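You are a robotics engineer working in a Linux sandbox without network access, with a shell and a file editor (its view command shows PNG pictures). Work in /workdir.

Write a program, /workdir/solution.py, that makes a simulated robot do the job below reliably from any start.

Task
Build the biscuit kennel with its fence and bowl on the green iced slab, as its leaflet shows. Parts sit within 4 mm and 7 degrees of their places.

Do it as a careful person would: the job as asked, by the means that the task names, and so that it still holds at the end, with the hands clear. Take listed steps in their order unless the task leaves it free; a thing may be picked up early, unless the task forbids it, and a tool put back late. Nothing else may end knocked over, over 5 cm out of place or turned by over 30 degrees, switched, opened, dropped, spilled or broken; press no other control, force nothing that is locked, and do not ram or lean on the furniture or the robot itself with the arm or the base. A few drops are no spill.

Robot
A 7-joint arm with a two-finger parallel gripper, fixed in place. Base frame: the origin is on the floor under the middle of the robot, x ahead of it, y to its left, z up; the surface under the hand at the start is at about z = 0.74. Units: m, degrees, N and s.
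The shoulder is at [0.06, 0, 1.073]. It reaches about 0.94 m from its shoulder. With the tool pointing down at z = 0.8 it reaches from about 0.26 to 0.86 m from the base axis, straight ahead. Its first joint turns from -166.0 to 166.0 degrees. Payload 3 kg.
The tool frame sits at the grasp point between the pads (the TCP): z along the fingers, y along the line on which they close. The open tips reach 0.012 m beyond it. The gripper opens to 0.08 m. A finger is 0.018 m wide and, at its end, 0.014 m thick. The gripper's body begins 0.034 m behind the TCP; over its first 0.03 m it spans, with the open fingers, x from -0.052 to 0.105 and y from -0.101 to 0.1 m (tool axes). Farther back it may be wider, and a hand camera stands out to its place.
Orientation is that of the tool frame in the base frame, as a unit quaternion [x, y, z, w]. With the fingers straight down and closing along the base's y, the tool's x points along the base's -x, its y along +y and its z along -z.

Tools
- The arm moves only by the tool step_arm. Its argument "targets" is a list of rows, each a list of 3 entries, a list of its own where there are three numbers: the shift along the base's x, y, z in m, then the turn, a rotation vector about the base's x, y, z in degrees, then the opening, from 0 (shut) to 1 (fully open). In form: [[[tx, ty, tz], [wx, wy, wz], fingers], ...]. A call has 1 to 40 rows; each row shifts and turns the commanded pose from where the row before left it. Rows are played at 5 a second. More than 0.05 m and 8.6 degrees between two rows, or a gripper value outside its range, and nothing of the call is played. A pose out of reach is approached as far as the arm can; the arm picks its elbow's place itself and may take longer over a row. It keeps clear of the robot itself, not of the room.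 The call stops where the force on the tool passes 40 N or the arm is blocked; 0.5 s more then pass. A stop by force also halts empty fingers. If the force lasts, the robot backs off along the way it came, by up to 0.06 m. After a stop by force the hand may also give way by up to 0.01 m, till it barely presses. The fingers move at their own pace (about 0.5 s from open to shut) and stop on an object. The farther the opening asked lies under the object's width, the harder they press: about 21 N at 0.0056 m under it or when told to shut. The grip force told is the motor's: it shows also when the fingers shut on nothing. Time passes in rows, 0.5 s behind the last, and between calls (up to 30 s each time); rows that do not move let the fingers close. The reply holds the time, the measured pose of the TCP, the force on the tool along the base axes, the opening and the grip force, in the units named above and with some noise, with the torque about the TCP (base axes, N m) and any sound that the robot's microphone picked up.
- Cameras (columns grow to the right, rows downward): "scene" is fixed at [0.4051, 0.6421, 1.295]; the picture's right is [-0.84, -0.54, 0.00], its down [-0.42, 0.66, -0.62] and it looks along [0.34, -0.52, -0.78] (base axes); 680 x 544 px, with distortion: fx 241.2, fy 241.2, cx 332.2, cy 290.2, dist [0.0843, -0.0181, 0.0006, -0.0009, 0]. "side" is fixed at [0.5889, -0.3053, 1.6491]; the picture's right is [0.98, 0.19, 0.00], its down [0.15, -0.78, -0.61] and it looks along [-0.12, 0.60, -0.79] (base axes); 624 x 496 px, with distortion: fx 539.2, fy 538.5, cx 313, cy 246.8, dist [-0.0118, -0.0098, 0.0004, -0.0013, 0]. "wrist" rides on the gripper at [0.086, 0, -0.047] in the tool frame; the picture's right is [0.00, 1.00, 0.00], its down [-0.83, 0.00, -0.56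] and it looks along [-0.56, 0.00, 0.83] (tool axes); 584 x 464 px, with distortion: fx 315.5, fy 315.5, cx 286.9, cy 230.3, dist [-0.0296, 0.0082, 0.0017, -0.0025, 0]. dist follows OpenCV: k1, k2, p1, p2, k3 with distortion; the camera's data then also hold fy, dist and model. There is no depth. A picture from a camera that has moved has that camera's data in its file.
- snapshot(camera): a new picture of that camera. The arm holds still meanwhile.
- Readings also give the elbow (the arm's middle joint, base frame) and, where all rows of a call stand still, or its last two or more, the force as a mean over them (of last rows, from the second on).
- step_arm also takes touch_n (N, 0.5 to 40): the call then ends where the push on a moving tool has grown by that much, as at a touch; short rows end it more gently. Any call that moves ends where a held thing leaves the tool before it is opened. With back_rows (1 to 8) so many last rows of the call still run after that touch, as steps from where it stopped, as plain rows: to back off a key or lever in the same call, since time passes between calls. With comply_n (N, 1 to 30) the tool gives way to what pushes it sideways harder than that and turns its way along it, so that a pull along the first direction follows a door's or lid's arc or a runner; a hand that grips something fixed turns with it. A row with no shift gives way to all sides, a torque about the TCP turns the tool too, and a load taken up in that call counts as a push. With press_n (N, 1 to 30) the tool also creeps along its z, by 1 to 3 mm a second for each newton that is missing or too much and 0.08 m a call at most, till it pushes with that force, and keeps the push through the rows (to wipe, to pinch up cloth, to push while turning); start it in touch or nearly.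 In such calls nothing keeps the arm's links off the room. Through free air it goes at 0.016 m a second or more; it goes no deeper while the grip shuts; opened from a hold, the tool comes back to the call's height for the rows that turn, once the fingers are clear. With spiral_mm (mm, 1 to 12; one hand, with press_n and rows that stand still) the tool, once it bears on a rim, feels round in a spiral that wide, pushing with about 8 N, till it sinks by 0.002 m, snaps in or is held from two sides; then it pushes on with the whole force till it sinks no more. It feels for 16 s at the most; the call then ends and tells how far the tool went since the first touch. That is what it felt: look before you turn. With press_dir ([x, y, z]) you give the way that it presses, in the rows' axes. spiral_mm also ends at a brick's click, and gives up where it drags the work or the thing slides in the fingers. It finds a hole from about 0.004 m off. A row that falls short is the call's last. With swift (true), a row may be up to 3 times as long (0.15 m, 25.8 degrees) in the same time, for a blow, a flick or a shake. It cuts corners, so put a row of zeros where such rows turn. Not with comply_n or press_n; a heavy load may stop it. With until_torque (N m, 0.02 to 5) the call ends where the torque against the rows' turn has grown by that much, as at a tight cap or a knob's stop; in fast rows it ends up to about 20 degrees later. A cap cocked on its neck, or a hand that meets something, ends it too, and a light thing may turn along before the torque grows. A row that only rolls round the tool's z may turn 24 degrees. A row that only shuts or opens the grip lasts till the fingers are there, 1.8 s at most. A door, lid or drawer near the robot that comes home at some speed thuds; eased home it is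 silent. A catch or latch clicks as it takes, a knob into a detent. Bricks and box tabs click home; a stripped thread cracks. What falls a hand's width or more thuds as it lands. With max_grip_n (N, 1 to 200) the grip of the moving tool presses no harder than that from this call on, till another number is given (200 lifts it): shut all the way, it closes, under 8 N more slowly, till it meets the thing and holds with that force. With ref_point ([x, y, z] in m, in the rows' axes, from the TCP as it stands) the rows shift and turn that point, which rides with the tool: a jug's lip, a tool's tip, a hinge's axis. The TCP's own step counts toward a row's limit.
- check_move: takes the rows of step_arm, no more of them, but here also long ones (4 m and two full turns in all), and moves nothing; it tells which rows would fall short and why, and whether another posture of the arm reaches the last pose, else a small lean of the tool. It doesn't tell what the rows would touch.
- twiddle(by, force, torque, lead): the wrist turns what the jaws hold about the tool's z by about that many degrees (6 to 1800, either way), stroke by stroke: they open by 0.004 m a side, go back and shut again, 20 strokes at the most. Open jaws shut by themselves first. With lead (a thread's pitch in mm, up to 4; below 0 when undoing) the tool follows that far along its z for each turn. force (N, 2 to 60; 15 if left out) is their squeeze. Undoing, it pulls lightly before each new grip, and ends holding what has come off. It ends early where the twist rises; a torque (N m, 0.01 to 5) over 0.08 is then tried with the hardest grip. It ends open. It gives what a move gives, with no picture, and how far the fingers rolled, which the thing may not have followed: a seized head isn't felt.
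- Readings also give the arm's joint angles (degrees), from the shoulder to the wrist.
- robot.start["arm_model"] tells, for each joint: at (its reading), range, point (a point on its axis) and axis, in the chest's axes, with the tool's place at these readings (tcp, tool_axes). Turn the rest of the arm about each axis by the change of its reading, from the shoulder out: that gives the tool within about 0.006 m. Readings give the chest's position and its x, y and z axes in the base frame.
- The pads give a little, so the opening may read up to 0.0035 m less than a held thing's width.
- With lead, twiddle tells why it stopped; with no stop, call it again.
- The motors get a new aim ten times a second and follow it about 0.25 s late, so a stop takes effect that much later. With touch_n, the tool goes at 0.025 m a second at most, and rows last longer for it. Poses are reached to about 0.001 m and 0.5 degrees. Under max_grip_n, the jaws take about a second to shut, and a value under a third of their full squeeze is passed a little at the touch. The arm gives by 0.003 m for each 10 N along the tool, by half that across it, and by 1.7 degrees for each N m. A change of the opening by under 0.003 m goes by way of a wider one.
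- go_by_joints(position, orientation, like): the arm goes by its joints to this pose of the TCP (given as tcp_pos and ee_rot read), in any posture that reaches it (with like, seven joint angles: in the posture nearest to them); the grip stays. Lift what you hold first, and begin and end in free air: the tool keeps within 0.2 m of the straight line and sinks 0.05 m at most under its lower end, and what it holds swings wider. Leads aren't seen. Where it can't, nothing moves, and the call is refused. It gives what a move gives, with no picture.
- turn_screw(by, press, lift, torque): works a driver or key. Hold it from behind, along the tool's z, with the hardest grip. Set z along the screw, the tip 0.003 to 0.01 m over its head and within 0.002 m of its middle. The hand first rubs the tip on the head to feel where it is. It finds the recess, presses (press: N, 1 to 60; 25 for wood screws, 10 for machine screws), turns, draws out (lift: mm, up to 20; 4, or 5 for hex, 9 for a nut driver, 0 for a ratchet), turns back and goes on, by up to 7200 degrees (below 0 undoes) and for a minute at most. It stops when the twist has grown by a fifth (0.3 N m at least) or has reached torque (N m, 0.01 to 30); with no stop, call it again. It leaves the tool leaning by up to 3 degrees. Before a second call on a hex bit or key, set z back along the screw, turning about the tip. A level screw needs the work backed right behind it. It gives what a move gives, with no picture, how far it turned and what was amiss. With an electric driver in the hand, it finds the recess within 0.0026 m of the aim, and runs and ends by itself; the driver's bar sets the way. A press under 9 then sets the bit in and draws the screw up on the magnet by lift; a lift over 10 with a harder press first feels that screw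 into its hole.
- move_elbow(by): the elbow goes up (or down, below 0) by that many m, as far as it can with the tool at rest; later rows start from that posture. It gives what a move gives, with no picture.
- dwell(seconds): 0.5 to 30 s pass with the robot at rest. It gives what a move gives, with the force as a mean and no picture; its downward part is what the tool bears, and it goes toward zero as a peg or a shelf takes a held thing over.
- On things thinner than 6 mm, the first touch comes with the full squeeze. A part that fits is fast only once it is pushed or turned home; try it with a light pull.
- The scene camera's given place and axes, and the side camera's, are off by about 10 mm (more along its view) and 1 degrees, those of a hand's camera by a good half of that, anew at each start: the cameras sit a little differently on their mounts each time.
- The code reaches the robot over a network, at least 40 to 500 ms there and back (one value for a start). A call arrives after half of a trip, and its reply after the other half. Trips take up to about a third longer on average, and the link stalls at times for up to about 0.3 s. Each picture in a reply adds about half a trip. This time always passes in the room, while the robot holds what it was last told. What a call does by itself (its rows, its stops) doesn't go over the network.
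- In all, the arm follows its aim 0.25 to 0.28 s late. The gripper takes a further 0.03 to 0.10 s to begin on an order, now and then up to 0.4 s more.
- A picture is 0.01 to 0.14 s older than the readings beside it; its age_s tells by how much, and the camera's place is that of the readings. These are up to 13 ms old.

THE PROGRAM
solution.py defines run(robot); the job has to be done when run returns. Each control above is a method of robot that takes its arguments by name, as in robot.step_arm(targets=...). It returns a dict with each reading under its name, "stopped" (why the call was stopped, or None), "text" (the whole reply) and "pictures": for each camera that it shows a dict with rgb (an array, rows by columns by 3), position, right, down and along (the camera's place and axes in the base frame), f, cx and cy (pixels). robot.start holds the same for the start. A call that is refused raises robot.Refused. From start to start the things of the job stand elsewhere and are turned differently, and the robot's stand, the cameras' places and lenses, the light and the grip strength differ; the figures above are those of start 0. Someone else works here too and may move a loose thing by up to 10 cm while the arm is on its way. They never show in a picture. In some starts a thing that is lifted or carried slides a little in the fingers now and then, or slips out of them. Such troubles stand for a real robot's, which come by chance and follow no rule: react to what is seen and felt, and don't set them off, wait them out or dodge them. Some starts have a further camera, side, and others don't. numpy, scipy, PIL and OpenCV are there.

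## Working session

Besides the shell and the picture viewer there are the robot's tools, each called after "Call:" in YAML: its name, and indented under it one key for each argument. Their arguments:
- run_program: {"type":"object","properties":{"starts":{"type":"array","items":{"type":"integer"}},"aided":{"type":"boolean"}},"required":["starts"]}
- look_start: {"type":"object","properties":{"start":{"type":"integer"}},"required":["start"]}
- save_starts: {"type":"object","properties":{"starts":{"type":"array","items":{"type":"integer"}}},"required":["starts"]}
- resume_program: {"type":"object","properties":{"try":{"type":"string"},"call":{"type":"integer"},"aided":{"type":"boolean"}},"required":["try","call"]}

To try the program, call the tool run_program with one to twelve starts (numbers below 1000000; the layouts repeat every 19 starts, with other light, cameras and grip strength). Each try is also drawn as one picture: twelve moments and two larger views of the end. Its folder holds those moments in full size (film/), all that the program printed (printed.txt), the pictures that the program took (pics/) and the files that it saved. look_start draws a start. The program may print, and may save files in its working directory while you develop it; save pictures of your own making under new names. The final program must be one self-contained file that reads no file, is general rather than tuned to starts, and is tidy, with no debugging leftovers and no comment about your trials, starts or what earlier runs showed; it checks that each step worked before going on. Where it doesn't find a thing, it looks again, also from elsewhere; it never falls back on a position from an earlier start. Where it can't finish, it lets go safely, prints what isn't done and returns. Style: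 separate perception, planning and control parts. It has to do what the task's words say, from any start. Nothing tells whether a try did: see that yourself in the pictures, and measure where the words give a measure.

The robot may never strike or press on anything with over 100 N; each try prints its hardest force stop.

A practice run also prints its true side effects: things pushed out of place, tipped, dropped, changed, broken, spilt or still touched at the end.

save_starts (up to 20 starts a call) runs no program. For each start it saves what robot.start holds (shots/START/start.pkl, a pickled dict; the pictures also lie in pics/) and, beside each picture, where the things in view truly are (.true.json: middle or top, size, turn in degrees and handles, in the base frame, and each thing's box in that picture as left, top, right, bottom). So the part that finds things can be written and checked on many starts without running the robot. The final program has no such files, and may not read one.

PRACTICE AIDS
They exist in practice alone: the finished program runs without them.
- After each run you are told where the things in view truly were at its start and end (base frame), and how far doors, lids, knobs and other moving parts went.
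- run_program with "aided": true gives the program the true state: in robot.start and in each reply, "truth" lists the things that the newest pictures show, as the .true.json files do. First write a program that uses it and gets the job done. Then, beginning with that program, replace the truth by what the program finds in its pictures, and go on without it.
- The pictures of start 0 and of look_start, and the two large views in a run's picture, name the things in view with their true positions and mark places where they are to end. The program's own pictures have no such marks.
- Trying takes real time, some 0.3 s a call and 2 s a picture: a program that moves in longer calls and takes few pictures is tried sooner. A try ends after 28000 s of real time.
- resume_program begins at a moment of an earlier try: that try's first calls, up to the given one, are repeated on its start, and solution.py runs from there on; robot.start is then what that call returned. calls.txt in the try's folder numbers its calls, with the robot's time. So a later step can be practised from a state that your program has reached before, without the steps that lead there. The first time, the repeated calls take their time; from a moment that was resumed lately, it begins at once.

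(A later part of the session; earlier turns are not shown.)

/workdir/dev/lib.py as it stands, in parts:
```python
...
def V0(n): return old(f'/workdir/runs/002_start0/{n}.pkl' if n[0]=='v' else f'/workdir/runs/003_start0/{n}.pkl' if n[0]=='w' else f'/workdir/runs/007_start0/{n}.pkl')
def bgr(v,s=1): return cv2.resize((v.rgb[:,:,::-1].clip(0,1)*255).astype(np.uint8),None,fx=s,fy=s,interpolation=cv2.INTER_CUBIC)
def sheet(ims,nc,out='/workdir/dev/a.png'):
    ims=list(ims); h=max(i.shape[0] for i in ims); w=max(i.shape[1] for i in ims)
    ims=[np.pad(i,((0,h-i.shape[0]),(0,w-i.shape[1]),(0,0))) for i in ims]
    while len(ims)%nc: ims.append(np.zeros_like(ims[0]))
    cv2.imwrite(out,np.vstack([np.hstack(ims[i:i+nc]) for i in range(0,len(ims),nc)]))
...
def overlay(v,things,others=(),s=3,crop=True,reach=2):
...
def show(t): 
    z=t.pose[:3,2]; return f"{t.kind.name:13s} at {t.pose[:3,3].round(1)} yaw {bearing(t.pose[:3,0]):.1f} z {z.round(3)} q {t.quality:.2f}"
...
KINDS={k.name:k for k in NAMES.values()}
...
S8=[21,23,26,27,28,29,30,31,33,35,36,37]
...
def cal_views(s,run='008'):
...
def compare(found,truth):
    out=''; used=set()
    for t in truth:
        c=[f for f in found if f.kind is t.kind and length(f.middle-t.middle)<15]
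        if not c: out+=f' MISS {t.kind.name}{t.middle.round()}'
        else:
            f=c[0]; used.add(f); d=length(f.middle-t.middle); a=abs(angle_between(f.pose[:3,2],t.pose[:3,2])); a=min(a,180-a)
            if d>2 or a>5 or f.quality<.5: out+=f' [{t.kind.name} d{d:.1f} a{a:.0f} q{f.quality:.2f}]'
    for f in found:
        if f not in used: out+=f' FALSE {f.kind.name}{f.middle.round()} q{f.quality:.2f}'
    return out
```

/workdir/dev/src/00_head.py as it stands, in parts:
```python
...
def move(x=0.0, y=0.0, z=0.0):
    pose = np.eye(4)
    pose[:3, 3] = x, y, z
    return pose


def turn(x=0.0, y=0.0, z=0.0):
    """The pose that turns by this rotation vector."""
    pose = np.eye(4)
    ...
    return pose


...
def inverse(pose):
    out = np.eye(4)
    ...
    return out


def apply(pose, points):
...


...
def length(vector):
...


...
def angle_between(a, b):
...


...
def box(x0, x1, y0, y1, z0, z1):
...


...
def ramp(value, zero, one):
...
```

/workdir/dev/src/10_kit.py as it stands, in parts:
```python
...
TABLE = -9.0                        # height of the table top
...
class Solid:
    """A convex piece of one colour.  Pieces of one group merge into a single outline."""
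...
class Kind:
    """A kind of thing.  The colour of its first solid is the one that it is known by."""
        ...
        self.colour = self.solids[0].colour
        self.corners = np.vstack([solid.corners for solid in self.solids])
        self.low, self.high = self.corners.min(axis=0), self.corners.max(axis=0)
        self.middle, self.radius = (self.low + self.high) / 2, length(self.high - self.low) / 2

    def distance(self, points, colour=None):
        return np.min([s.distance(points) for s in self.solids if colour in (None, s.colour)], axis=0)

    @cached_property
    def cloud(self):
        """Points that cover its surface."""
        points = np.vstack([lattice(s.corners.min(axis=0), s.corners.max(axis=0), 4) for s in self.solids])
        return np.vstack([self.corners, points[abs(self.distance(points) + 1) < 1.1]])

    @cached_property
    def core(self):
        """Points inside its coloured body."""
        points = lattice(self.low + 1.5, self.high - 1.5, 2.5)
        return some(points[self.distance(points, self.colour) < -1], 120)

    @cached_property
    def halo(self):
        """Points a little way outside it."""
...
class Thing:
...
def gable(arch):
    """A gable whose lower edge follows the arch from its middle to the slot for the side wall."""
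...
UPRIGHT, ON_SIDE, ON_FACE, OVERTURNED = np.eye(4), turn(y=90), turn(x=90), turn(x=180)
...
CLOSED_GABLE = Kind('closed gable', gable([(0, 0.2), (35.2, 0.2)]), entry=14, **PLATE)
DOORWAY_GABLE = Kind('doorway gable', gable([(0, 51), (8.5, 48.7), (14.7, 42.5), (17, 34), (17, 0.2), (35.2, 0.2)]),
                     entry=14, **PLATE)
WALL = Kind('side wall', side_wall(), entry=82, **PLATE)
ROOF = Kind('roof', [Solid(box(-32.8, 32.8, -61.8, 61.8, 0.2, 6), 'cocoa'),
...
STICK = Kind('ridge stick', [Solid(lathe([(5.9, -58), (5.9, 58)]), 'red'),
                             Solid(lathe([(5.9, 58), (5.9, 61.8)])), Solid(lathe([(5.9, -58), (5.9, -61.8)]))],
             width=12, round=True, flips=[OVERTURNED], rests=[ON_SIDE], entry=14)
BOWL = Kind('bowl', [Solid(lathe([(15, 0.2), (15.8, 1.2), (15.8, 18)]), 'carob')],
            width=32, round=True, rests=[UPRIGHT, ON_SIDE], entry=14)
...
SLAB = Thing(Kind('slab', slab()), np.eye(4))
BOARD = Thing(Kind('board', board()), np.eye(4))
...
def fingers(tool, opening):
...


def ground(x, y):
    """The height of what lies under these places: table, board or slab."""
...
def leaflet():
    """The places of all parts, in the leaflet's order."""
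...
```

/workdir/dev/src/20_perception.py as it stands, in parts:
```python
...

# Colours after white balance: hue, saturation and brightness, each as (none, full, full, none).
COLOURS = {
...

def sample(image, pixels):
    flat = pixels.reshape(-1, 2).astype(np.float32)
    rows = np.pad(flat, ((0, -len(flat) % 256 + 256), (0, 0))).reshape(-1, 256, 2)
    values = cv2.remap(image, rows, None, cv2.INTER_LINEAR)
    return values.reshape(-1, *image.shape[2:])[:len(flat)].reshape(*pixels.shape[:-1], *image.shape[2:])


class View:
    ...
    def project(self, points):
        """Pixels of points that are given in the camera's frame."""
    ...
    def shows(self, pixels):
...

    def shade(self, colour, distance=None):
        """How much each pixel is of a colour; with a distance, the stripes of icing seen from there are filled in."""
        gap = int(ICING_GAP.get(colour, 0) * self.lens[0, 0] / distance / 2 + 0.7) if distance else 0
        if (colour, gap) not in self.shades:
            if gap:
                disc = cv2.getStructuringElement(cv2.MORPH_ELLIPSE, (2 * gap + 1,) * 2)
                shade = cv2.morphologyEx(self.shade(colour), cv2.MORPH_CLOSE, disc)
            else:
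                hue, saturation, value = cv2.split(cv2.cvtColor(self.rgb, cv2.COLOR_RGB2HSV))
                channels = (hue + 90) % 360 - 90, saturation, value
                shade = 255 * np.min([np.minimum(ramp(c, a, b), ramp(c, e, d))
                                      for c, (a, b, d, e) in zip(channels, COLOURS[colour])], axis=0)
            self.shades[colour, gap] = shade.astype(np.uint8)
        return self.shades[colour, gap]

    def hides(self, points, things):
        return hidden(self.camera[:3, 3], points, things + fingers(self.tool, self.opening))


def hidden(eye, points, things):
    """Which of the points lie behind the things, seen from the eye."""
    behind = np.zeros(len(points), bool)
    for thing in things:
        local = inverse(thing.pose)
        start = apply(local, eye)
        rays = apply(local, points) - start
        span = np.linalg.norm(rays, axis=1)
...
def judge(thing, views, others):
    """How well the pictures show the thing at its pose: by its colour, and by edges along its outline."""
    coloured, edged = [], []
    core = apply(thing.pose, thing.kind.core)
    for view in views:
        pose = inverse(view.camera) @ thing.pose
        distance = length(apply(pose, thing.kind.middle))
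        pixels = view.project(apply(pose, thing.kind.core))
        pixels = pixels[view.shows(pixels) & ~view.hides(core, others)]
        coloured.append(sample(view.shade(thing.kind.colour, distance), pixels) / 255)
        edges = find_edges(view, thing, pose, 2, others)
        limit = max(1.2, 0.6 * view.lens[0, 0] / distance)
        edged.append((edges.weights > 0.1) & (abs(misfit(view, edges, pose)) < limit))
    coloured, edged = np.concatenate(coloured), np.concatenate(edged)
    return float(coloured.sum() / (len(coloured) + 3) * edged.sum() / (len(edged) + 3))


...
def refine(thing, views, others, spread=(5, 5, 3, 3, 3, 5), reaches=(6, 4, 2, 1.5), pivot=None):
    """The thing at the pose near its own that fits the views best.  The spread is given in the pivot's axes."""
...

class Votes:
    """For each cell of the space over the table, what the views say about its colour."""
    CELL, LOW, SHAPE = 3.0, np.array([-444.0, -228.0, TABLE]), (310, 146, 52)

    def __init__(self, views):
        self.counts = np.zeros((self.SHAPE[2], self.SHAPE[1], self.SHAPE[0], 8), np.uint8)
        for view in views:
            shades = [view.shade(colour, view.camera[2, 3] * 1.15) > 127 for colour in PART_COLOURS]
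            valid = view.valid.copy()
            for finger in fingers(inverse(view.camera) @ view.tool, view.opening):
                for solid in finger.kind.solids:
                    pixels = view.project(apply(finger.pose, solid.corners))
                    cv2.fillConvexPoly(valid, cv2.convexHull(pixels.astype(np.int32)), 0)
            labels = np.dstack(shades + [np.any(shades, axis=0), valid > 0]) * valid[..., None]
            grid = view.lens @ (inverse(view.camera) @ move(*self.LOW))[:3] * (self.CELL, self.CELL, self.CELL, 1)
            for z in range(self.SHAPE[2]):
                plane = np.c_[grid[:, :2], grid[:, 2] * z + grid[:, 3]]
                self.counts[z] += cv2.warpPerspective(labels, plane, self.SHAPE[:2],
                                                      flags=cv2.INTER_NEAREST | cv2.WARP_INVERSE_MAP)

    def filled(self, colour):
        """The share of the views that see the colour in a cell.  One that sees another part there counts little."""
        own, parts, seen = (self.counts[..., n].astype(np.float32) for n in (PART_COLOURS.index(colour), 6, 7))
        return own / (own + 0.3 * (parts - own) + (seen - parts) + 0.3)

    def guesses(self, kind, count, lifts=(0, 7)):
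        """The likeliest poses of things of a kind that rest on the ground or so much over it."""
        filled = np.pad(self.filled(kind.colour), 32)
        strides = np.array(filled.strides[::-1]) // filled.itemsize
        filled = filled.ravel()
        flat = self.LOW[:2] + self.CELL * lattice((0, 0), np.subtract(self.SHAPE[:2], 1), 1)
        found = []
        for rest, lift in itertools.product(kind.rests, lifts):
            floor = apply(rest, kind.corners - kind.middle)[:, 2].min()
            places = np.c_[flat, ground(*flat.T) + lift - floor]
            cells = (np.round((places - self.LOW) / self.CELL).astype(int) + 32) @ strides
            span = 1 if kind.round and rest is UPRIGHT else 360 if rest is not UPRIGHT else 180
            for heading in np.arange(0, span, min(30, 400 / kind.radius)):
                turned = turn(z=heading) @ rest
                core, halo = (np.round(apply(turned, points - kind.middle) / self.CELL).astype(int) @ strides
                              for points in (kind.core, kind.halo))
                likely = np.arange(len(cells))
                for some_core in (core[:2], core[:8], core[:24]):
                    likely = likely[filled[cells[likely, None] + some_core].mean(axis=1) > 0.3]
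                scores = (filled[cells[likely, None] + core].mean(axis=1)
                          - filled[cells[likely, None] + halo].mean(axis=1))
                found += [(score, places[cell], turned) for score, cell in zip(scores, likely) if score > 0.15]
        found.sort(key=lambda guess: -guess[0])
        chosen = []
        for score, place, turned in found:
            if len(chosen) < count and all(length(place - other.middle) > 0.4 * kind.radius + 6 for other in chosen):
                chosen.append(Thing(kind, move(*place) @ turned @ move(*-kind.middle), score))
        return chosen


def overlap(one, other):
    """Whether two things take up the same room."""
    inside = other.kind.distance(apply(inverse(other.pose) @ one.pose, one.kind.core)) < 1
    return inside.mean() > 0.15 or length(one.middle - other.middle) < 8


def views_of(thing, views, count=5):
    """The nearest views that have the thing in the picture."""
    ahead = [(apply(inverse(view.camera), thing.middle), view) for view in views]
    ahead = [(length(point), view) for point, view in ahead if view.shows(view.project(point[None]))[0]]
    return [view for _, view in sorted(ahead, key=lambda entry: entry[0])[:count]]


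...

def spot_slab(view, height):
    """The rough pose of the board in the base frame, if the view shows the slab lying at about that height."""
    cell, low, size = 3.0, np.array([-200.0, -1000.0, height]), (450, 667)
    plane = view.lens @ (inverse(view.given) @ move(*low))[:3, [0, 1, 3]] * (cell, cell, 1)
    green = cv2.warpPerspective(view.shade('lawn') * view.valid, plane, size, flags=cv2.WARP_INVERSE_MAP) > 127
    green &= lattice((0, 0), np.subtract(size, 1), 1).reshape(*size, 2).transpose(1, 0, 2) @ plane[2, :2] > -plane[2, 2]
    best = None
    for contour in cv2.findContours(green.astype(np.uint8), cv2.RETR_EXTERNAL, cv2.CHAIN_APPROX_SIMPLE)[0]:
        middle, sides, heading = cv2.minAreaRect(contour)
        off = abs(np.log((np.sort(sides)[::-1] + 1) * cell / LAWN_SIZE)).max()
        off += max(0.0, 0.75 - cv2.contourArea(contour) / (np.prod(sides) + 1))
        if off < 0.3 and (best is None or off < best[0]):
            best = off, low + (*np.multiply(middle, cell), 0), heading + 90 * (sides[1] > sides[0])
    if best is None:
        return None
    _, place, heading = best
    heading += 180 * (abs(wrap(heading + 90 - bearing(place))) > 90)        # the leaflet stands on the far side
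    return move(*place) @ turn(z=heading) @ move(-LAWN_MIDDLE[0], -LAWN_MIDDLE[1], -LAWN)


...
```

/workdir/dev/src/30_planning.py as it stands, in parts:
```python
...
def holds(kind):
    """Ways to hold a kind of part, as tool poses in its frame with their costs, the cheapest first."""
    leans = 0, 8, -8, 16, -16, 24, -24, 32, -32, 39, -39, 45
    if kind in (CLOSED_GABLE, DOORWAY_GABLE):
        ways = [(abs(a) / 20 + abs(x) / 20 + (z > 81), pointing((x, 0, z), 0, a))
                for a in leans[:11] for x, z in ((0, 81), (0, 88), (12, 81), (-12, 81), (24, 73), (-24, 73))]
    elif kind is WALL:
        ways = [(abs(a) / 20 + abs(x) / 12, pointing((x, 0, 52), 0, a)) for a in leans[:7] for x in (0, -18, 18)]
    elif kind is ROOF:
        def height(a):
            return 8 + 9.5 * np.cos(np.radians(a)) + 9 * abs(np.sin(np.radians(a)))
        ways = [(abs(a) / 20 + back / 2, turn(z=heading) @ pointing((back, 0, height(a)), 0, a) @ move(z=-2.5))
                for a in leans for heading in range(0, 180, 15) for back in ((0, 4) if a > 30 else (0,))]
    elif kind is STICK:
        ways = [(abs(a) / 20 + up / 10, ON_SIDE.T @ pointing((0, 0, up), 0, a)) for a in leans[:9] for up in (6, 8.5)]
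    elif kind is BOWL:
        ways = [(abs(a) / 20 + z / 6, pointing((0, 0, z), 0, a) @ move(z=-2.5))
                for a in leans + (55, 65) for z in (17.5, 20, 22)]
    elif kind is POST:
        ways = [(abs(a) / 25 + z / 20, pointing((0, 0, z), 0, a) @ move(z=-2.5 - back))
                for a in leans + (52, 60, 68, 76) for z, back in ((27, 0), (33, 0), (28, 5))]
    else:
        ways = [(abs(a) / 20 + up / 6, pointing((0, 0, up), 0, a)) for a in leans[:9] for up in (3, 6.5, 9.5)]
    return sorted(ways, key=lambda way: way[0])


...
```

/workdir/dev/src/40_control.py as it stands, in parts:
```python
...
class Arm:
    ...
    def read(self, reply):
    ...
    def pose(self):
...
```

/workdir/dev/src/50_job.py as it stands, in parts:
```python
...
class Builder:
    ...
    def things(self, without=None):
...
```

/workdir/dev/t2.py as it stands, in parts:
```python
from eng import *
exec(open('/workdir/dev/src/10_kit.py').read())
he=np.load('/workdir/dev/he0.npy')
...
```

View /workdir/dev/a.png

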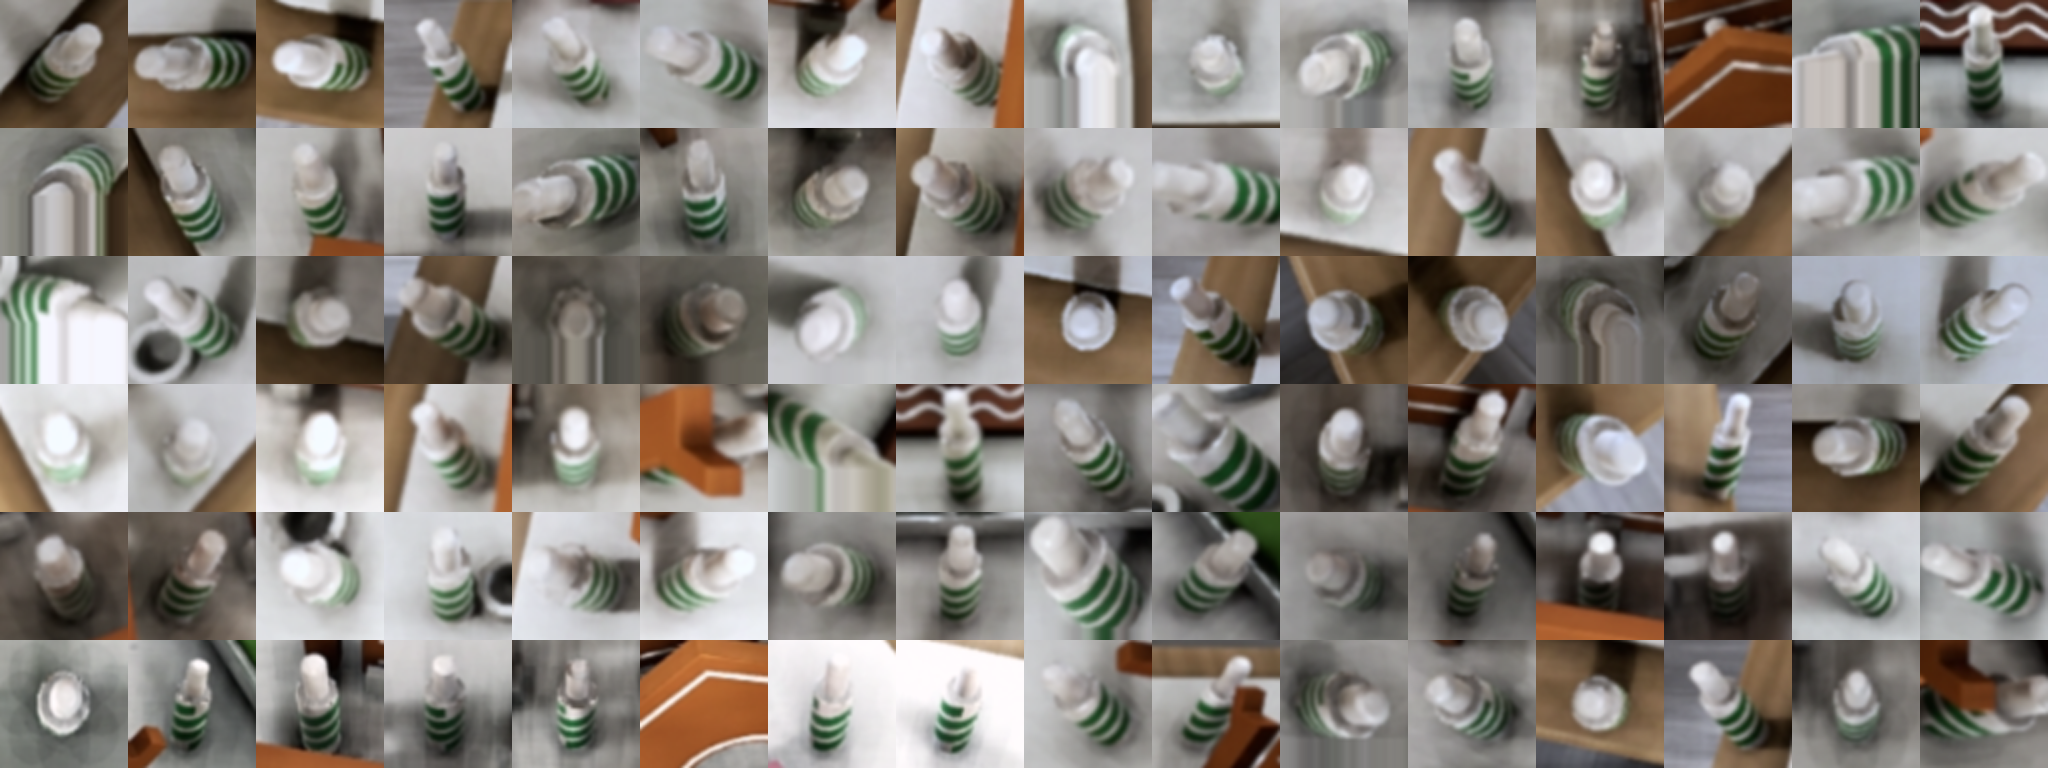

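```bash
cd /workdir/dev; cat > t15.py <<'E'
from lib import *
ims=[]; H={}
for s in S8:
    vs,tr=cal_views(s); row=[]
    for t in tr:
        for v in views_of(t,vs,4):
            c=apply(t.pose,t.kind.core); p=v.project(apply(inverse(v.camera),c)); m=v.shows(p)&~v.hides(c,[x for x in tr if x is not t]+[BOARD])
            if m.sum()>40:
                hsv=cv2.cvtColor(sample(v.rgb,p[m])[None],cv2.COLOR_RGB2HSV)[0]; hsv[:,0]=(hsv[:,0]+90)%360-90
                H.setdefault(t.kind.colour,[]).append(np.percentile(hsv,[25,50,75],axis=0).T.ravel())
            if t.kind is BOWL:
                q=v.project(apply(inverse(v.camera),t.middle)[None])[0]
                ims.append(cv2.resize(cv2.getRectSubPix(bgr(v),(96,96),tuple(map(float,q)))[::-1,::-1],None,fx=1.33,fy=1.33,interpolation=cv2.INTER_CUBIC))
sheet(ims,16)
for k,h in H.items(): print(k,len(h)); print(np.percentile(h,[2,50,98],axis=0))
E
time python t15.py
```

```text
biscuit 178
[[12.58 17.58 19.25  0.19  0.55  0.73  0.17  0.21  0.25]
 [19.34 20.89 21.8   0.59  0.78  0.82  0.31  0.39  0.47]
 [22.13 22.85 23.68  0.86  0.9   0.92  0.61  0.66  0.71]]
cocoa 88
[[ 2.57 12.37 14.7   0.12  0.43  0.56  0.15  0.19  0.28]
 [ 9.24 14.85 16.32  0.23  0.57  0.65  0.25  0.3   0.46]
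 [14.86 17.92 19.55  0.52  0.74  0.81  0.39  0.46  0.66]]
red 48
[[-18.21  -3.05   0.14   0.05   0.15   0.46   0.44   0.56   0.63]
 [ -7.86  -0.08   1.66   0.08   0.27   0.63   0.68   0.78   0.87]
 [  0.05   2.3  226.48   0.12   0.35   0.77   0.86   0.95   1.01]]
mint 158
[[ -6.13  19.54  32.43   0.01   0.02   0.03   0.09   0.14   0.26]
 [ 38.3  100.32 116.39   0.08   0.15   0.31   0.32   0.44   0.58]
 [126.   196.67 235.15   0.21   0.36   0.65   0.78   0.84   0.93]]
pink 91
[[-22.97 -22.39 -20.6    0.21   0.23   0.26   0.51   0.55   0.59]
 [-19.17 -18.06 -16.85   0.28   0.3    0.32   0.78   0.8    0.81]
 [-13.21 -11.55 -10.05   0.37   0.39   0.42   0.94   0.95   0.96]]
carob 43
[[-5.28  8.97 13.79  0.21  0.29  0.42  0.    0.01  0.03]
 [ 7.65 14.1  21.1   0.34  0.48  0.59  0.01  0.03  0.12]
 [17.16 20.85 84.29  0.54  0.64  0.74  0.1   0.18  0.27]]
real	0m12.459s
user	0m11.146s
sys	0m0.845s
```

View /workdir/dev/a.png

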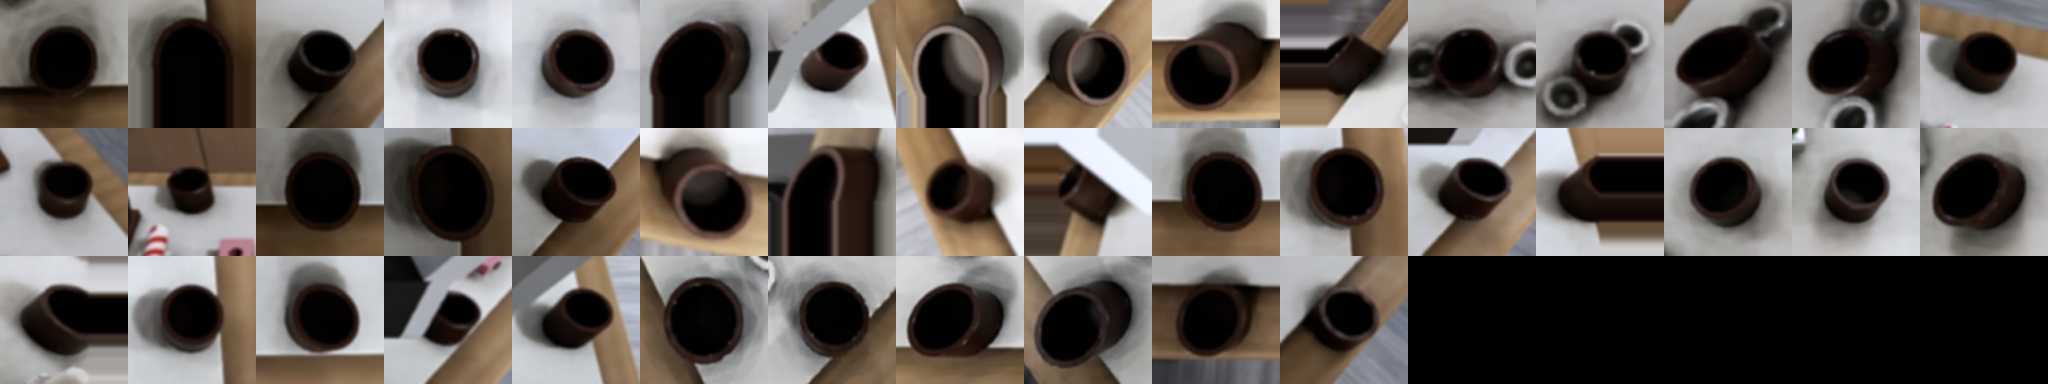

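```bash
cd /workdir/dev; python - <<'E'
p='src/20_perception.py'; s=open(p).read()
a=s.index('# Colours after'); b=s.index('def sample')
s=s[:a]+'''# Colours after white balance: ranges of hue, saturation and brightness, each as (none, full, full, none).
ANY = -999, -998, 998, 999
COLOURS = {
    'lawn': [((62, 74, 120, 130), (0.28, 0.4, 2, 3), (0.04, 0.08, 2, 3))],
    'mint': [((60, 80, 170, 190), (0.09, 0.17, 2, 3), (0.04, 0.08, 2, 3))],
    'biscuit': [((2, 9, 27, 32), (0.58, 0.7, 2, 3), (0.06, 0.12, 2, 3))],
    'cocoa': [((-15, -3, 21, 27), (0.3, 0.42, 2, 3), (0.03, 0.07, 0.5, 0.62))],
    'red': [((-30, -18, 5, 11), (0.4, 0.55, 2, 3), (0.18, 0.3, 2, 3))],
    'pink': [((-50, -38, -6, 2), (0.08, 0.16, 0.62, 0.72), (0.18, 0.28, 2, 3))],
    'carob': [(ANY, ANY, (-2, -1, 0.05, 0.1)), ((-25, -10, 20, 28), (0.12, 0.22, 2, 3), (-2, -1, 0.26, 0.4))],
    'white': [(ANY, (-2, -1, 0.24, 0.36), (0.12, 0.22, 2, 3))],
}
PART_COLOURS = 'mint', 'biscuit', 'cocoa', 'red', 'pink', 'carob'
ICING_GAP = {'mint': 5, 'red': 11, 'biscuit': 3, 'cocoa': 4}      # width of the white stripes in a colour
FOUND = 0.3                         # the quality from which a thing counts as seen


def disc(radius):
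    return cv2.getStructuringElement(cv2.MORPH_ELLIPSE, (2 * radius + 1,) * 2)


'''+s[b:]
a=s.index('    def shade(self'); b=s.index('    def hides(self')
s=s[:a]+'''    def shade(self, colour, distance=None):
        """How much each pixel is of a colour.  With a distance, stripes that are seen from there are filled in."""
        gap = int(ICING_GAP.get(colour, 0) * self.lens[0, 0] / distance / 2 + 0.7) if distance else 0
        if (colour, gap) in self.shades:
            return self.shades[colour, gap]
        if gap:
            shade = self.shade(colour)
            if colour == 'mint':
                lawn = cv2.morphologyEx(self.shade('lawn'), cv2.MORPH_OPEN, disc(gap + 1))
                shade = cv2.subtract(shade, cv2.multiply(cv2.dilate(lawn, disc(2)), 3))
            shade = cv2.morphologyEx(shade, cv2.MORPH_CLOSE, disc(gap))
        else:
            hue, saturation, value = cv2.split(cv2.cvtColor(self.rgb, cv2.COLOR_RGB2HSV))
            channels = np.where(hue > 270, hue - 360, hue), saturation, value
            shade = 255 * np.max([np.min([np.minimum(ramp(c, a, b), ramp(c, e, d))
                                          for c, (a, b, d, e) in zip(channels, ranges)], axis=0)
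                                  for ranges in COLOURS[colour]], axis=0)
        self.shades[colour, gap] = shade.astype(np.uint8)
        return self.shades[colour, gap]

    def steep(self):
        """The pixels that look almost straight down, where a post's white top hides its stripes."""
        columns, rows = np.meshgrid(*((np.arange(n) - self.lens[k, 2]) / self.lens[k, k] for k, n in enumerate(self.size)))
        return -(np.dstack([columns, rows, np.ones_like(rows)]) @ self.camera[2, :3]) > 0.9 * np.sqrt(1 + columns ** 2 + rows ** 2)

'''+s[b:]
a=s.index('class Votes'); b=s.index('def overlap')
s=s[:a]+'''class Votes:
    """For each cell of the space over the table, what the views say about its colour."""
    CELL, LOW, SHAPE = 3.0, np.array([-444.0, -228.0, TABLE]), (310, 146, 52)

    def __init__(self, views):
        self.counts = np.zeros((*self.SHAPE[::-1], len(PART_COLOURS) + 3), np.uint8)
        for view in views:
            shades = [view.shade(colour, view.camera[2, 3] * 1.15) > 127 for colour in PART_COLOURS]
            valid = view.valid.copy()
            for finger in fingers(inverse(view.camera) @ view.tool, view.opening):
                for solid in finger.kind.solids:
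                    pixels = view.project(apply(finger.pose, solid.corners))
                    cv2.fillConvexPoly(valid, cv2.convexHull(pixels.astype(np.int32)), 0)
            bare = ~np.any(shades, axis=0)
            labels = np.dstack(shades + [~bare, bare, bare & ~view.steep()]) * valid[..., None]
            grid = view.lens @ (inverse(view.camera) @ move(*self.LOW))[:3] * (self.CELL, self.CELL, self.CELL, 1)
            for z in range(self.SHAPE[2]):
                plane = np.c_[grid[:, :2], grid[:, 2] * z + grid[:, 3]]
                self.counts[z] += cv2.warpPerspective(labels, plane, self.SHAPE[:2],
                                                      flags=cv2.INTER_NEAREST | cv2.WARP_INVERSE_MAP)

    def filled(self, colour):
        """The share of the views that see the colour in a cell.  One that sees another part there counts little."""
        own, parts, bare = (self.counts[..., n].astype(np.float32)
                            for n in (PART_COLOURS.index(colour), -3, -1 if colour == 'mint' else -2))
        return own / (own + 0.15 * (parts - own) + bare + 0.5)

    def guesses(self, kind, count, lifts):
        """The likeliest poses of things of a kind that rest on the ground or so much over it."""
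        filled = self.filled(kind.colour)
        rows, columns = np.nonzero(cv2.dilate(filled.max(axis=0), disc(2)) > 0.4)
        flat = self.LOW[:2] + self.CELL * np.c_[columns, rows]
        filled = np.pad(filled, 32)
        strides = np.array(filled.strides[::-1]) // filled.itemsize
        filled = filled.ravel()
        found = []
        for rest, lift in itertools.product(kind.rests, lifts):
            floor = apply(rest, kind.corners - kind.middle)[:, 2].min()
            places = np.c_[flat, ground(*flat.T) + lift - floor]
            cells = (np.round((places - self.LOW) / self.CELL).astype(int) + 32) @ strides
            span = 1 if kind.round and rest is UPRIGHT else 360 if rest is not UPRIGHT else 180
            for heading in np.arange(0, span, min(30, 400 / kind.radius)):
                turned = turn(z=heading) @ rest
                core, halo = (np.round(apply(turned, points - kind.middle) / self.CELL).astype(int) @ strides
                              for points in (kind.core, kind.halo))
                likely = np.arange(len(cells))
                for some_core in (core[:4], core[:16]):
                    likely = likely[filled[cells[likely, None] + some_core].mean(axis=1) > 0.25]
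                scores = (filled[cells[likely, None] + core].mean(axis=1)
                          - filled[cells[likely, None] + halo].mean(axis=1)) * (1 if rest is kind.rests[0] else 0.85)
                found += [(score, places[cell], turned) for score, cell in zip(scores, likely) if score > 0.12]
        found.sort(key=lambda guess: -guess[0])
        chosen = []
        for score, place, turned in found:
            if all(length(place - other.middle) > 0.4 * kind.radius + 6 for other in chosen):
                chosen.append(Thing(kind, move(*place) @ turned @ move(*-kind.middle), score))
                if len(chosen) == count:
                    break
        return chosen


'''+s[b:]
open(p,'w').write(s)
E
cat > t16.py <<'E'
from lib import *
for s in map(int,sys.argv[1:]):
    vs,tr=cal_views(s); t0=time.time(); V=Votes(vs); t1=time.time(); out=''
    for k in KINDS.values():
        g=V.guesses(k,8,(0,7)); out+=f'\n   {k.name}:'
        for x in g:
            c=[t for t in tr if t.kind is k and length(t.middle-x.middle)<12]; c2=[t for t in tr if length(t.middle-x.middle)<30]
            a=angle_between(c[0].pose[:3,2],x.pose[:3,2]) if c else 0
            out+=f" {'*' if c else '~' if c2 else ''}{x.quality:.2f}"+(f'(a{a:.0f})' if 20<a<160 else '')
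    print(s,f'{t1-t0:.1f} {time.time()-t1:.1f}',out)
E
python t16.py 21 26 27
```

```text
21 3.6 15.9 
   closed gable: ~0.39 ~0.37 *0.37 0.32 ~0.31 0.30 0.30 0.28
   doorway gable: *0.52 ~0.39 ~0.38 ~0.36 ~0.29 0.29 0.27 0.26
   side wall: *0.40 0.34 ~0.32 0.32 ~0.31 ~0.30 0.29 0.28
   roof: *0.41 *0.35 0.33 0.28 0.27 0.26 0.25 0.23
   ridge stick: *0.58 ~0.43 0.40 0.28 0.23 ~0.23 ~0.22 0.21
   bowl: *0.53 0.41 0.39 0.37 0.35 ~0.33 0.32 0.32
   post: *0.53 *0.51 ~0.50 *0.49 ~0.48 ~0.45 *0.45 ~0.45
   rail: *0.61 *0.60 ~0.43 ~0.43 ~0.42 0.42 ~0.28 ~0.26
26 4.0 13.0 
   closed gable: ~0.40 ~0.39 *0.39 ~0.38 0.32 0.30 0.28 0.28
   doorway gable: *0.52 ~0.41 ~0.39 ~0.39 0.27 0.26 0.26 0.25
   side wall: *0.42 *0.39 0.34 0.32 0.31 ~0.31 0.30 ~0.29
   roof: ~0.45 *0.40 0.34 0.32 0.31 ~0.28 0.25 0.24
   ridge stick: *0.60 ~0.46 0.41 0.29 ~0.26 0.25 ~0.23 0.22
   bowl: *0.53 0.41 0.36 0.35 0.34 0.34 0.33 *0.33(a90)
   post: *0.59 *0.54 *0.49 ~0.49 ~0.48 ~0.48 *0.46 ~0.45
   rail: *0.60 *0.60 ~0.45 ~0.43 ~0.42 0.40 ~0.33 ~0.27
27 4.9 14.4 
   closed gable: *0.36 ~0.36 ~0.34 0.33 ~0.32 0.29 0.28 0.27
   doorway gable: *0.53 ~0.38 ~0.38 ~0.35 0.28 0.27 0.25 0.24
   side wall: *0.34 ~0.34 0.31 0.30 ~0.30 ~0.30 0.29 0.28
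   roof: *0.39 *0.37 0.30 0.27 0.24 0.24 0.23 0.22
   ridge stick: *0.47 ~0.35 0.33 ~0.23 0.22 ~0.22 0.21 ~0.21
   bowl: *0.53 0.39 0.38 0.38 ~0.32 0.29 0.29 0.29
   post: *0.64 *0.57 *0.52 ~0.49 *0.48 ~0.47 ~0.47 ~0.43
   rail: *0.60 *0.58 ~0.44 ~0.43 ~0.43 ~0.41 0.28 0.28
```

```bash
cd /workdir/dev; python - <<'E'
p='src/20_perception.py'; s=open(p).read()
s=s.replace("return own / (own + 0.15 * (parts - own) + bare + 0.5)","return own / (own + W[0] * (parts - own) + (W[1] if colour in ('mint', 'red') else W[2]) * bare + W[3])")
s=s.replace("""                likely = np.arange(len(cells))
""","""                halo = halo[apply(turned, kind.halo - kind.middle)[:, 2] > floor]
                likely = np.arange(len(cells))
""")
s=s.replace("class Votes:","W = [0.15, 2, 4, 1]\nclass Votes:")
open(p,'w').write(s)
E
cat > t16.py <<'E'
from lib import *
import lib
for s in map(int,sys.argv[1:]):
  vs,tr=cal_views(s); V=Votes(vs)
  for w in ([.15,2,4,1],[.3,3,10,1]):
    lib.W[:]=w; t1=time.time(); out=''
    for k in KINDS.values():
        g=V.guesses(k,8,(0,7)); out+=f'\n   {k.name}:'
        for x in g:
            c=[t for t in tr if t.kind is k and length(t.middle-x.middle)<12]; c2=[t for t in tr if length(t.middle-x.middle)<30]
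            a=angle_between(c[0].pose[:3,2],x.pose[:3,2]) if c else 0
            out+=f" {'*' if c else '~' if c2 else ''}{x.quality:.2f}"+(f'(a{a:.0f})' if 20<a<160 else '')
    print(s,w,f'{time.time()-t1:.1f}',out)
f=V.filled('biscuit'); im=[cv2.resize((f[z][::-1,:110]*255).astype(np.uint8),None,fx=3,fy=3,interpolation=0)[...,None].repeat(3,2) for z in (5,10,16,22,30)]
sheet(im,5)
E
python t16.py 26 21
```

```text
26 [0.15, 2, 4, 1] 5.9 
   closed gable: ~0.47 *0.45 ~0.44 ~0.42 0.30 0.30 0.30 0.28
   doorway gable: *0.58 ~0.47 ~0.43 ~0.42 0.25 0.21 0.20 0.20
   side wall: *0.49 *0.42 0.40 ~0.37 ~0.35 0.34 0.34 0.32
   roof: *0.45 0.37 *0.31 0.25 0.24 0.24 0.24 0.23
   ridge stick: *0.60 0.43 0.42 0.27 ~0.24 ~0.21 ~0.20 0.19
   bowl: 0.40 *0.39 0.36 0.35 ~0.34 0.31 0.30 0.30
   post: *0.52 *0.48 ~0.43 ~0.42 *0.42 ~0.38 *0.38 ~0.38
   rail: *0.61 *0.60 ~0.46 ~0.43 0.40 0.39 0.28 0.26
26 [0.3, 3, 10, 1] 4.0 
   closed gable: *0.50 ~0.49 ~0.47 ~0.44 0.32 0.32 0.32 0.29
   doorway gable: *0.63 ~0.51 ~0.46 ~0.45 0.25 0.23 0.23 0.21
   side wall: *0.54 *0.47 0.45 ~0.42 ~0.39 0.38 0.36 0.36
   roof: *0.48 0.39 *0.32 0.28 0.26 0.25 ~0.25 0.25
   ridge stick: *0.57 0.41 0.40 0.25 ~0.23 0.20 ~0.20 0.19
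   bowl: *0.38(a90) 0.37 0.35 0.33 ~0.33 0.30 ~0.29 0.28
   post: *0.50 *0.47 ~0.41 ~0.41 *0.40 *0.38 ~0.37 ~0.36
   rail: *0.63 *0.61 ~0.48 ~0.44 0.42 0.41 0.29 0.26
21 [0.15, 2, 4, 1] 5.9 
   closed gable: *0.45 ~0.44 ~0.43 0.33 ~0.31 0.30 0.30 ~0.28
   doorway gable: *0.58 ~0.45 ~0.43 ~0.36 ~0.28 0.23 0.22 0.21
   side wall: *0.47 0.41 ~0.38 ~0.34 ~0.33 ~0.31 0.30 *0.30
   roof: *0.45 *0.37 0.34 0.31 0.27 0.24 0.23 0.22
   ridge stick: *0.54 0.39 0.38 0.24 0.23 ~0.23 ~0.21 ~0.20
   bowl: *0.50 0.39 0.38 0.37 0.36 0.35 ~0.34 ~0.33
   post: *0.45 *0.42 ~0.41 ~0.40 *0.39 ~0.38 ~0.38 ~0.36
   rail: *0.61 *0.60 ~0.44 ~0.42 0.41 0.40 0.25 0.25
21 [0.3, 3, 10, 1] 4.0 
   closed gable: *0.50 ~0.46 ~0.45 0.34 ~0.32 0.31 0.30 0.27
   doorway gable: *0.63 ~0.49 ~0.45 ~0.36 ~0.27 0.25 0.24 0.22
   side wall: *0.51 0.44 ~0.43 ~0.39 ~0.34 ~0.32 *0.32 0.31
   roof: *0.49 *0.39 0.36 0.32 0.30 0.25 0.24 0.24
   ridge stick: *0.51 0.40 0.34 0.23 ~0.22 ~0.21 0.19 ~0.18
   bowl: *0.51 0.39 0.37 ~0.37 ~0.35 0.35 0.35 0.34
   post: *0.43 *0.41 ~0.40 ~0.38 *0.38 ~0.37 ~0.36 *0.35
   rail: *0.64 *0.61 0.44 ~0.44 ~0.42 0.41 0.25 0.25
```

View /workdir/dev/a.png

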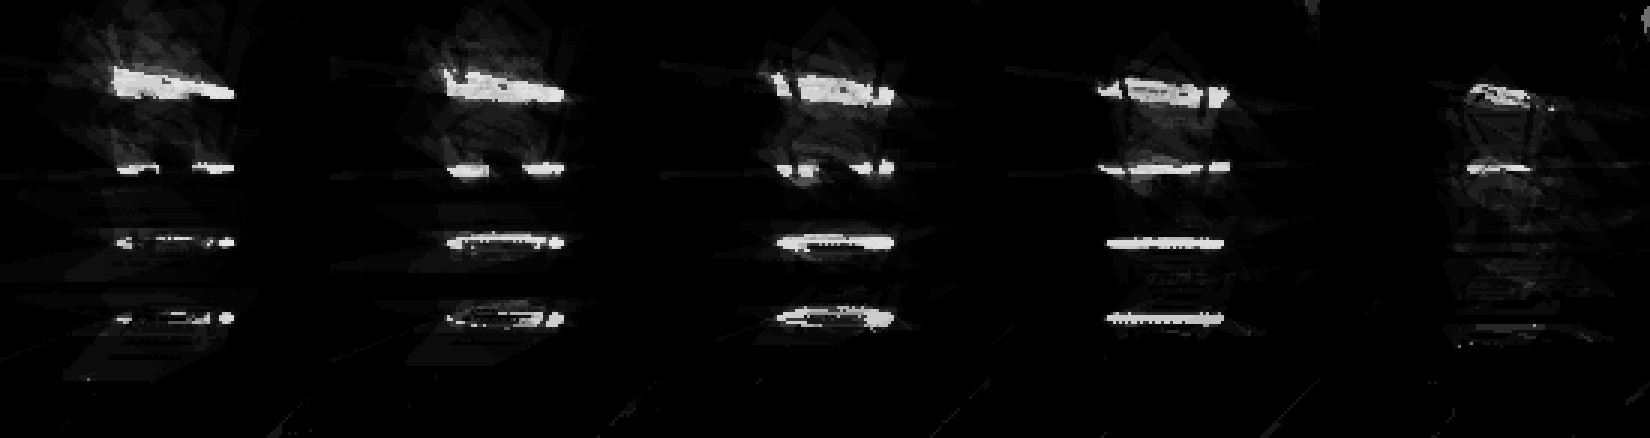

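```bash
cd /workdir/dev; python - <<'E'
p='src/20_perception.py'; s=open(p).read()
s=s.replace("W = [0.15, 2, 4, 1]\n","")
s=s.replace("return own / (own + W[0] * (parts - own) + (W[1] if colour in ('mint', 'red') else W[2]) * bare + W[3])",
"return own / (own + 0.2 * (parts - own) + (2 if colour in ('mint', 'red', 'carob') else 6) * bare + 1)")
s=s.replace("view.shade(colour, view.camera[2, 3] * 1.15) > 127","view.shade(colour, view.camera[2, 3] * (0.4 if colour == 'biscuit' else 1)) > 127")
s=s.replace("""        pixels = pixels[view.shows(pixels) & ~view.hides(core, others)]
""","""        pixels = pixels[view.shows(pixels) & ~view.hides(core, others + [Thing(thing.kind.trim, thing.pose)])]
""")
a=s.index('def views_of'); b=s.index('def spot_slab')
s=s[:a]+'''def views_of(thing, views, others, count=4):
    """The views that show the most of a thing."""
    core = apply(thing.pose, thing.kind.core[:30])
    others = others + [Thing(thing.kind.trim, thing.pose)]

    def worth(view):
        points = apply(inverse(view.camera), core)
        shown = view.shows(view.project(points))
        return shown.any() and (shown & ~view.hides(core, others)).mean() / length(points.mean(axis=0))

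    ranked = sorted(((worth(view), view) for view in views), key=lambda entry: -entry[0])
    return [view for value, view in ranked[:count] if value > 0]


def recognise(views, wanted, known, lifts=(0, 7)):
    """Searches the views for things of the wanted kinds, one for each entry, besides the known things."""
    votes, wanted, found, doubtful = Votes(views), list(wanted), [], []

    def open_to(thing):
        return thing.kind in wanted and not any(overlap(thing, other) for other in known + found)

    def fitted(thing, **limits):
        around = [BOARD, SLAB] + known + found
        best = views_of(thing, views, around)
        if not best:
            return Thing(thing.kind, thing.pose, 0)
        thing = refine(thing, best, around, **limits)
        if thing.kind in GABLES:
            thing = max((Thing(kind, thing.pose, judge(Thing(kind, thing.pose), best, around)) for kind in GABLES),
                        key=lambda gable: gable.quality)
        return thing

    guesses = [guess for kind in set(wanted) for guess in votes.guesses(kind, 6 + 3 * wanted.count(kind), lifts, known)]
    for least, candidates in ((SURE, guesses), (FOUND, doubtful)):
        for guess in sorted(candidates, key=lambda candidate: -candidate.quality):
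            if open_to(guess) and guess.quality > 0.12:
                thing = fitted(guess, spread=(6, 6, 3, 4, 4, 6))
                if DEBUG: print('   ', round(guess.quality, 2), show(thing), open_to(thing))
                if thing.quality > least and open_to(thing):
                    found.append(thing)
                    wanted.remove(thing.kind)
                else:
                    doubtful.append(thing)
    return found


'''+s[b:]
s=s.replace("FOUND = 0.3                         # the quality from which a thing counts as seen","DEBUG = False\nFOUND, SURE = 0.3, 0.45             # the qualities from which a thing counts as seen, and as seen beyond doubt")
s=s.replace("def guesses(self, kind, count, lifts):","def guesses(self, kind, count, lifts, known):")
s=s.replace("""            if all(length(place - other.middle) > 0.4 * kind.radius + 6 for other in chosen):
                chosen.append(Thing(kind, move(*place) @ turned @ move(*-kind.middle), score))
                if len(chosen) == count:
                    break
        return chosen
""","""            if count and all(length(place - other.middle) > 0.5 * kind.radius + 6 for other in tried):
                tried.append(Thing(kind, move(*place) @ turned @ move(*-kind.middle), score))
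                if not any(overlap(tried[-1], thing) for thing in known):
                    chosen.append(tried[-1])
                    count -= 1
        return chosen
""").replace("        chosen = []\n        for score, place, turned in found:","        tried, chosen = [], []\n        for score, place, turned in found:")
open(p,'w').write(s)
p='src/10_kit.py'; s=open(p).read()
s=s.replace('''    @cached_property
    def cloud(self):''','''    @cached_property
    def trim(self):
        """Its pieces of other colours, or else a speck."""
        return Kind(self.name, [s for s in self.solids if s.colour != self.colour] or [Solid(box(*(0, 0.01) * 3))])

    @cached_property
    def cloud(self):''')
s=s.replace("WALL = Kind(","GABLES = CLOSED_GABLE, DOORWAY_GABLE\nWALL = Kind(")
open(p,'w').write(s)
p='src/30_planning.py'; s=open(p).read()
s=s.replace("(CLOSED_GABLE, DOORWAY_GABLE)","GABLES")
open(p,'w').write(s)
E
cat > t12.py <<'E'
from lib import *
import lib
lib.DEBUG=len(sys.argv)==2
for s in map(int,sys.argv[1:]):
    vs,tr=cal_views(s); t0=time.time()
    f=recognise(vs,[q.kind for q in leaflet()],[])
    print(s,len(tr),round(time.time()-t0),compare(f,tr),flush=True)
E
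python t12.py 21 > /tmp/o1 & python t12.py 26 27 > /tmp/o2; wait; cat /tmp/o1 /tmp/o2
```

```text
Traceback (most recent call last):
  File "/workdir/dev/t12.py", line 6, in <module>
    f=recognise(vs,[q.kind for q in leaflet()],[])
  File "/workdir/dev/src/20_perception.py", line 353, in recognise
    thing = fitted(guess, spread=(6, 6, 3, 4, 4, 6))
  File "/workdir/dev/src/20_perception.py", line 340, in fitted
    best = views_of(thing, views, around)
  File "/workdir/dev/src/20_perception.py", line 327, in views_of
    ranked = sorted(((worth(view), view) for view in views), key=lambda entry: -entry[0])
  File "/workdir/dev/src/20_perception.py", line 327, in <lambda>
    ranked = sorted(((worth(view), view) for view in views), key=lambda entry: -entry[0])
                                                                               ^^^^^^^^^
TypeError: The numpy boolean negative, the `-` operator, is not supported, use the `~` operator or the logical_not function instead.
Traceback (most recent call last):
  File "/workdir/dev/t12.py", line 6, in <module>
    f=recognise(vs,[q.kind for q in leaflet()],[])
  File "/workdir/dev/src/20_perception.py", line 353, in recognise
    thing = fitted(guess, spread=(6, 6, 3, 4, 4, 6))
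  File "/workdir/dev/src/20_perception.py", line 340, in fitted
    best = views_of(thing, views, around)
  File "/workdir/dev/src/20_perception.py", line 327, in views_of
    ranked = sorted(((worth(view), view) for view in views), key=lambda entry: -entry[0])
  File "/workdir/dev/src/20_perception.py", line 327, in <lambda>
    ranked = sorted(((worth(view), view) for view in views), key=lambda entry: -entry[0])
                                                                               ^^^^^^^^^
TypeError: The numpy boolean negative, the `-` operator, is not supported, use the `~` operator or the logical_not function instead.
```

```bash
cd /workdir/dev; sed -i 's|return shown.any() and (shown & ~view.hides(core, others)).mean() / length(points.mean(axis=0))|return (shown \& ~view.hides(core, others)).mean() / length(points.mean(axis=0)) if shown.any() else 0|' src/20_perception.py
python t12.py 21 > /tmp/o1 & python t12.py 26 27 > /tmp/o2; wait; cut -c1-200 /tmp/o1 | head -60; cat /tmp/o2
```

```text
    0.64 doorway gable at [-270.1   40.2   -0.3] yaw -0.1 z [-0. -0.  1.] q 0.76 True
    0.63 rail          at [270.  -80.1  10.8] yaw 0.0 z [ 0.   -0.01  1.  ] q 0.89 True
    0.61 rail          at [ 269.8 -135.    11. ] yaw -0.0 z [-0.   -0.02  1.  ] q 0.88 True
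    0.55 ridge stick   at [266.7 -25.7  13.8] yaw -0.1 z [ 1. -0.  0.] q 0.53 True
    0.51 closed gable  at [-270.1  115.1   -0.5] yaw 179.9 z [-0.  0.  1.] q 0.59 True
    0.51 side wall     at [-269.9  -35.    -0.2] yaw -0.1 z [-0.01  0.    1.  ] q 0.62 True
    0.49 bowl          at [  68.6 -155.2    0.9] yaw 11.4 z [0.02 0.   1.  ] q 0.73 True
    0.47 roof          at [215.1  84.8   0.2] yaw 0.0 z [ 0. -0.  1.] q 0.79 True
    0.45 post          at [182.1 -71.9  -0.2] yaw 43.3 z [0.03 0.02 1.  ] q 0.50 True
    0.43 post          at [-363.2 -180.8   -8.9] yaw 173.3 z [-0.02  0.    1.  ] q 0.42 True
    0.39 post          at [-357.9 -174.7   -1.6] yaw -136.1 z [-0.72 -0.69  0.  ] q 0.07 True
    0.39 side wall     at [-270.  -109.9   -0.3] yaw 180.0 z [-0. -0.  1.] q 0.62 True
    0.38 post          at [-244.6 -137.    -0.1] yaw -0.4 z [ 0.01 -0.    1.  ] q 0.31 True
    0.38 roof          at [361.9  69.8   0.2] yaw 135.9 z [-0. -0.  1.] q 0.80 True
    0.38 post          at [-235.5 -137.2    6.8] yaw -5.5 z [-0.99  0.1  -0.  ] q 0.05 True
    0.34 post          at [ -14.3 -174.3   -8. ] yaw -159.5 z [-0.02 -0.01  1.  ] q 0.52 True
    0.29 post          at [-363.9 -178.1   12.7] yaw 26.2 z [0.9  0.44 0.  ] q 0.03 True
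    0.29 post          at [-256.4 -138.8    5.6] yaw 16.1 z [0.96 0.28 0.01] q 0.03 True
    0.28 post          at [-379.1 -190.5   -3.6] yaw 14.4 z [0.97 0.25 0.01] q 0.04 True
    0.26 post          at [-73.5 198.6  -4. ] yaw 123.5 z [-0.02  0.03  1.  ] q 0.01 True
    0.21 post          at [-247.6 -125.1    6.9] yaw -77.8 z [ 0.21 -0.98  0.  ] q 0.02 True
    0.17 post          at [-350.9 -164.9    6.9] yaw -0.0 z [-0.01 -0.01  1.  ] q 0.07 True
    0.42 post          at [-363.  -180.7   -9.1] yaw 176.9 z [-0.03  0.    1.  ] q 0.50 True
    0.31 post          at [-244.7 -136.7   -0.4] yaw -0.3 z [ 0.01 -0.01  1.  ] q 0.31 True
21 14 26  [ridge stick d2.5 a0 q0.53] [post d0.9 a1 q0.50] [post d0.7 a2 q0.50] [post d0.6 a1 q0.31]
26 14 24  [post d1.0 a0 q0.48] [post d0.9 a0 q0.44] [post d0.3 a2 q0.44] [post d1.1 a1 q0.35] [bowl d1.2 a9 q0.44]
27 14 21  [closed gable d0.8 a0 q0.48] [ridge stick d2.4 a0 q0.33] [post d0.7 a2 q0.41] [post d1.0 a0 q0.44] [post d0.8 a1 q0.43]
```

```bash
cd /workdir/dev; sed -i 's/FOUND, SURE = 0.3, 0.45 /FOUND, SURE = 0.2, 0.4  /' src/20_perception.py; sed -i 's/if d>2 or a>5 or f.quality<.5/if d>2 or a>5 or f.quality<.35/' lib.py
python t12.py 23 28 29 30 31 > /tmp/o1 & python t12.py 33 35 36 37 > /tmp/o2; wait; cat /tmp/o1 /tmp/o2
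```

```text
23 14 23  [ridge stick d3.5 a0 q0.28]
28 14 23  [roof d13.7 a1 q0.27] [ridge stick d4.7 a0 q0.48]
29 14 33  [roof d3.3 a5 q0.55] MISS post[ -87. -188.   16.]
30 14 21  [ridge stick d7.5 a0 q0.24] [post d3.8 a3 q0.26] MISS post[-219.   67.   25.]
31 14 20  [ridge stick d8.6 a0 q0.45]
33 14 24  [rail d1.0 a7 q0.86]
35 14 21  [ridge stick d4.6 a0 q0.49] MISS post[-294.  -76.   25.]
36 14 21 
37 14 18  [roof d3.9 a6 q0.44] [post d10.0 a1 q0.50]
```

```bash
cd /workdir/dev; cat > t17.py <<'E'
from lib import *
ims=[]
vs,tr=cal_views(21); t=[x for x in tr if x.kind is STICK][0]
for v in views_of(t,vs,[],2): ims.append(overlay(v,[t],[BOARD],s=3))
t=Thing(STICK,move(270,-25,13.5)@ON_SIDE)
for n in ('o6','a6'): ims.append(overlay(V0(n),[t],[BOARD],s=2))
ims+= [bgr(V0(n),1.3)[::-1,::-1] for n in ('o6','a6','b6','c6')]
sheet(ims,4)
E
python t17.py
```

```text
(no output)
```

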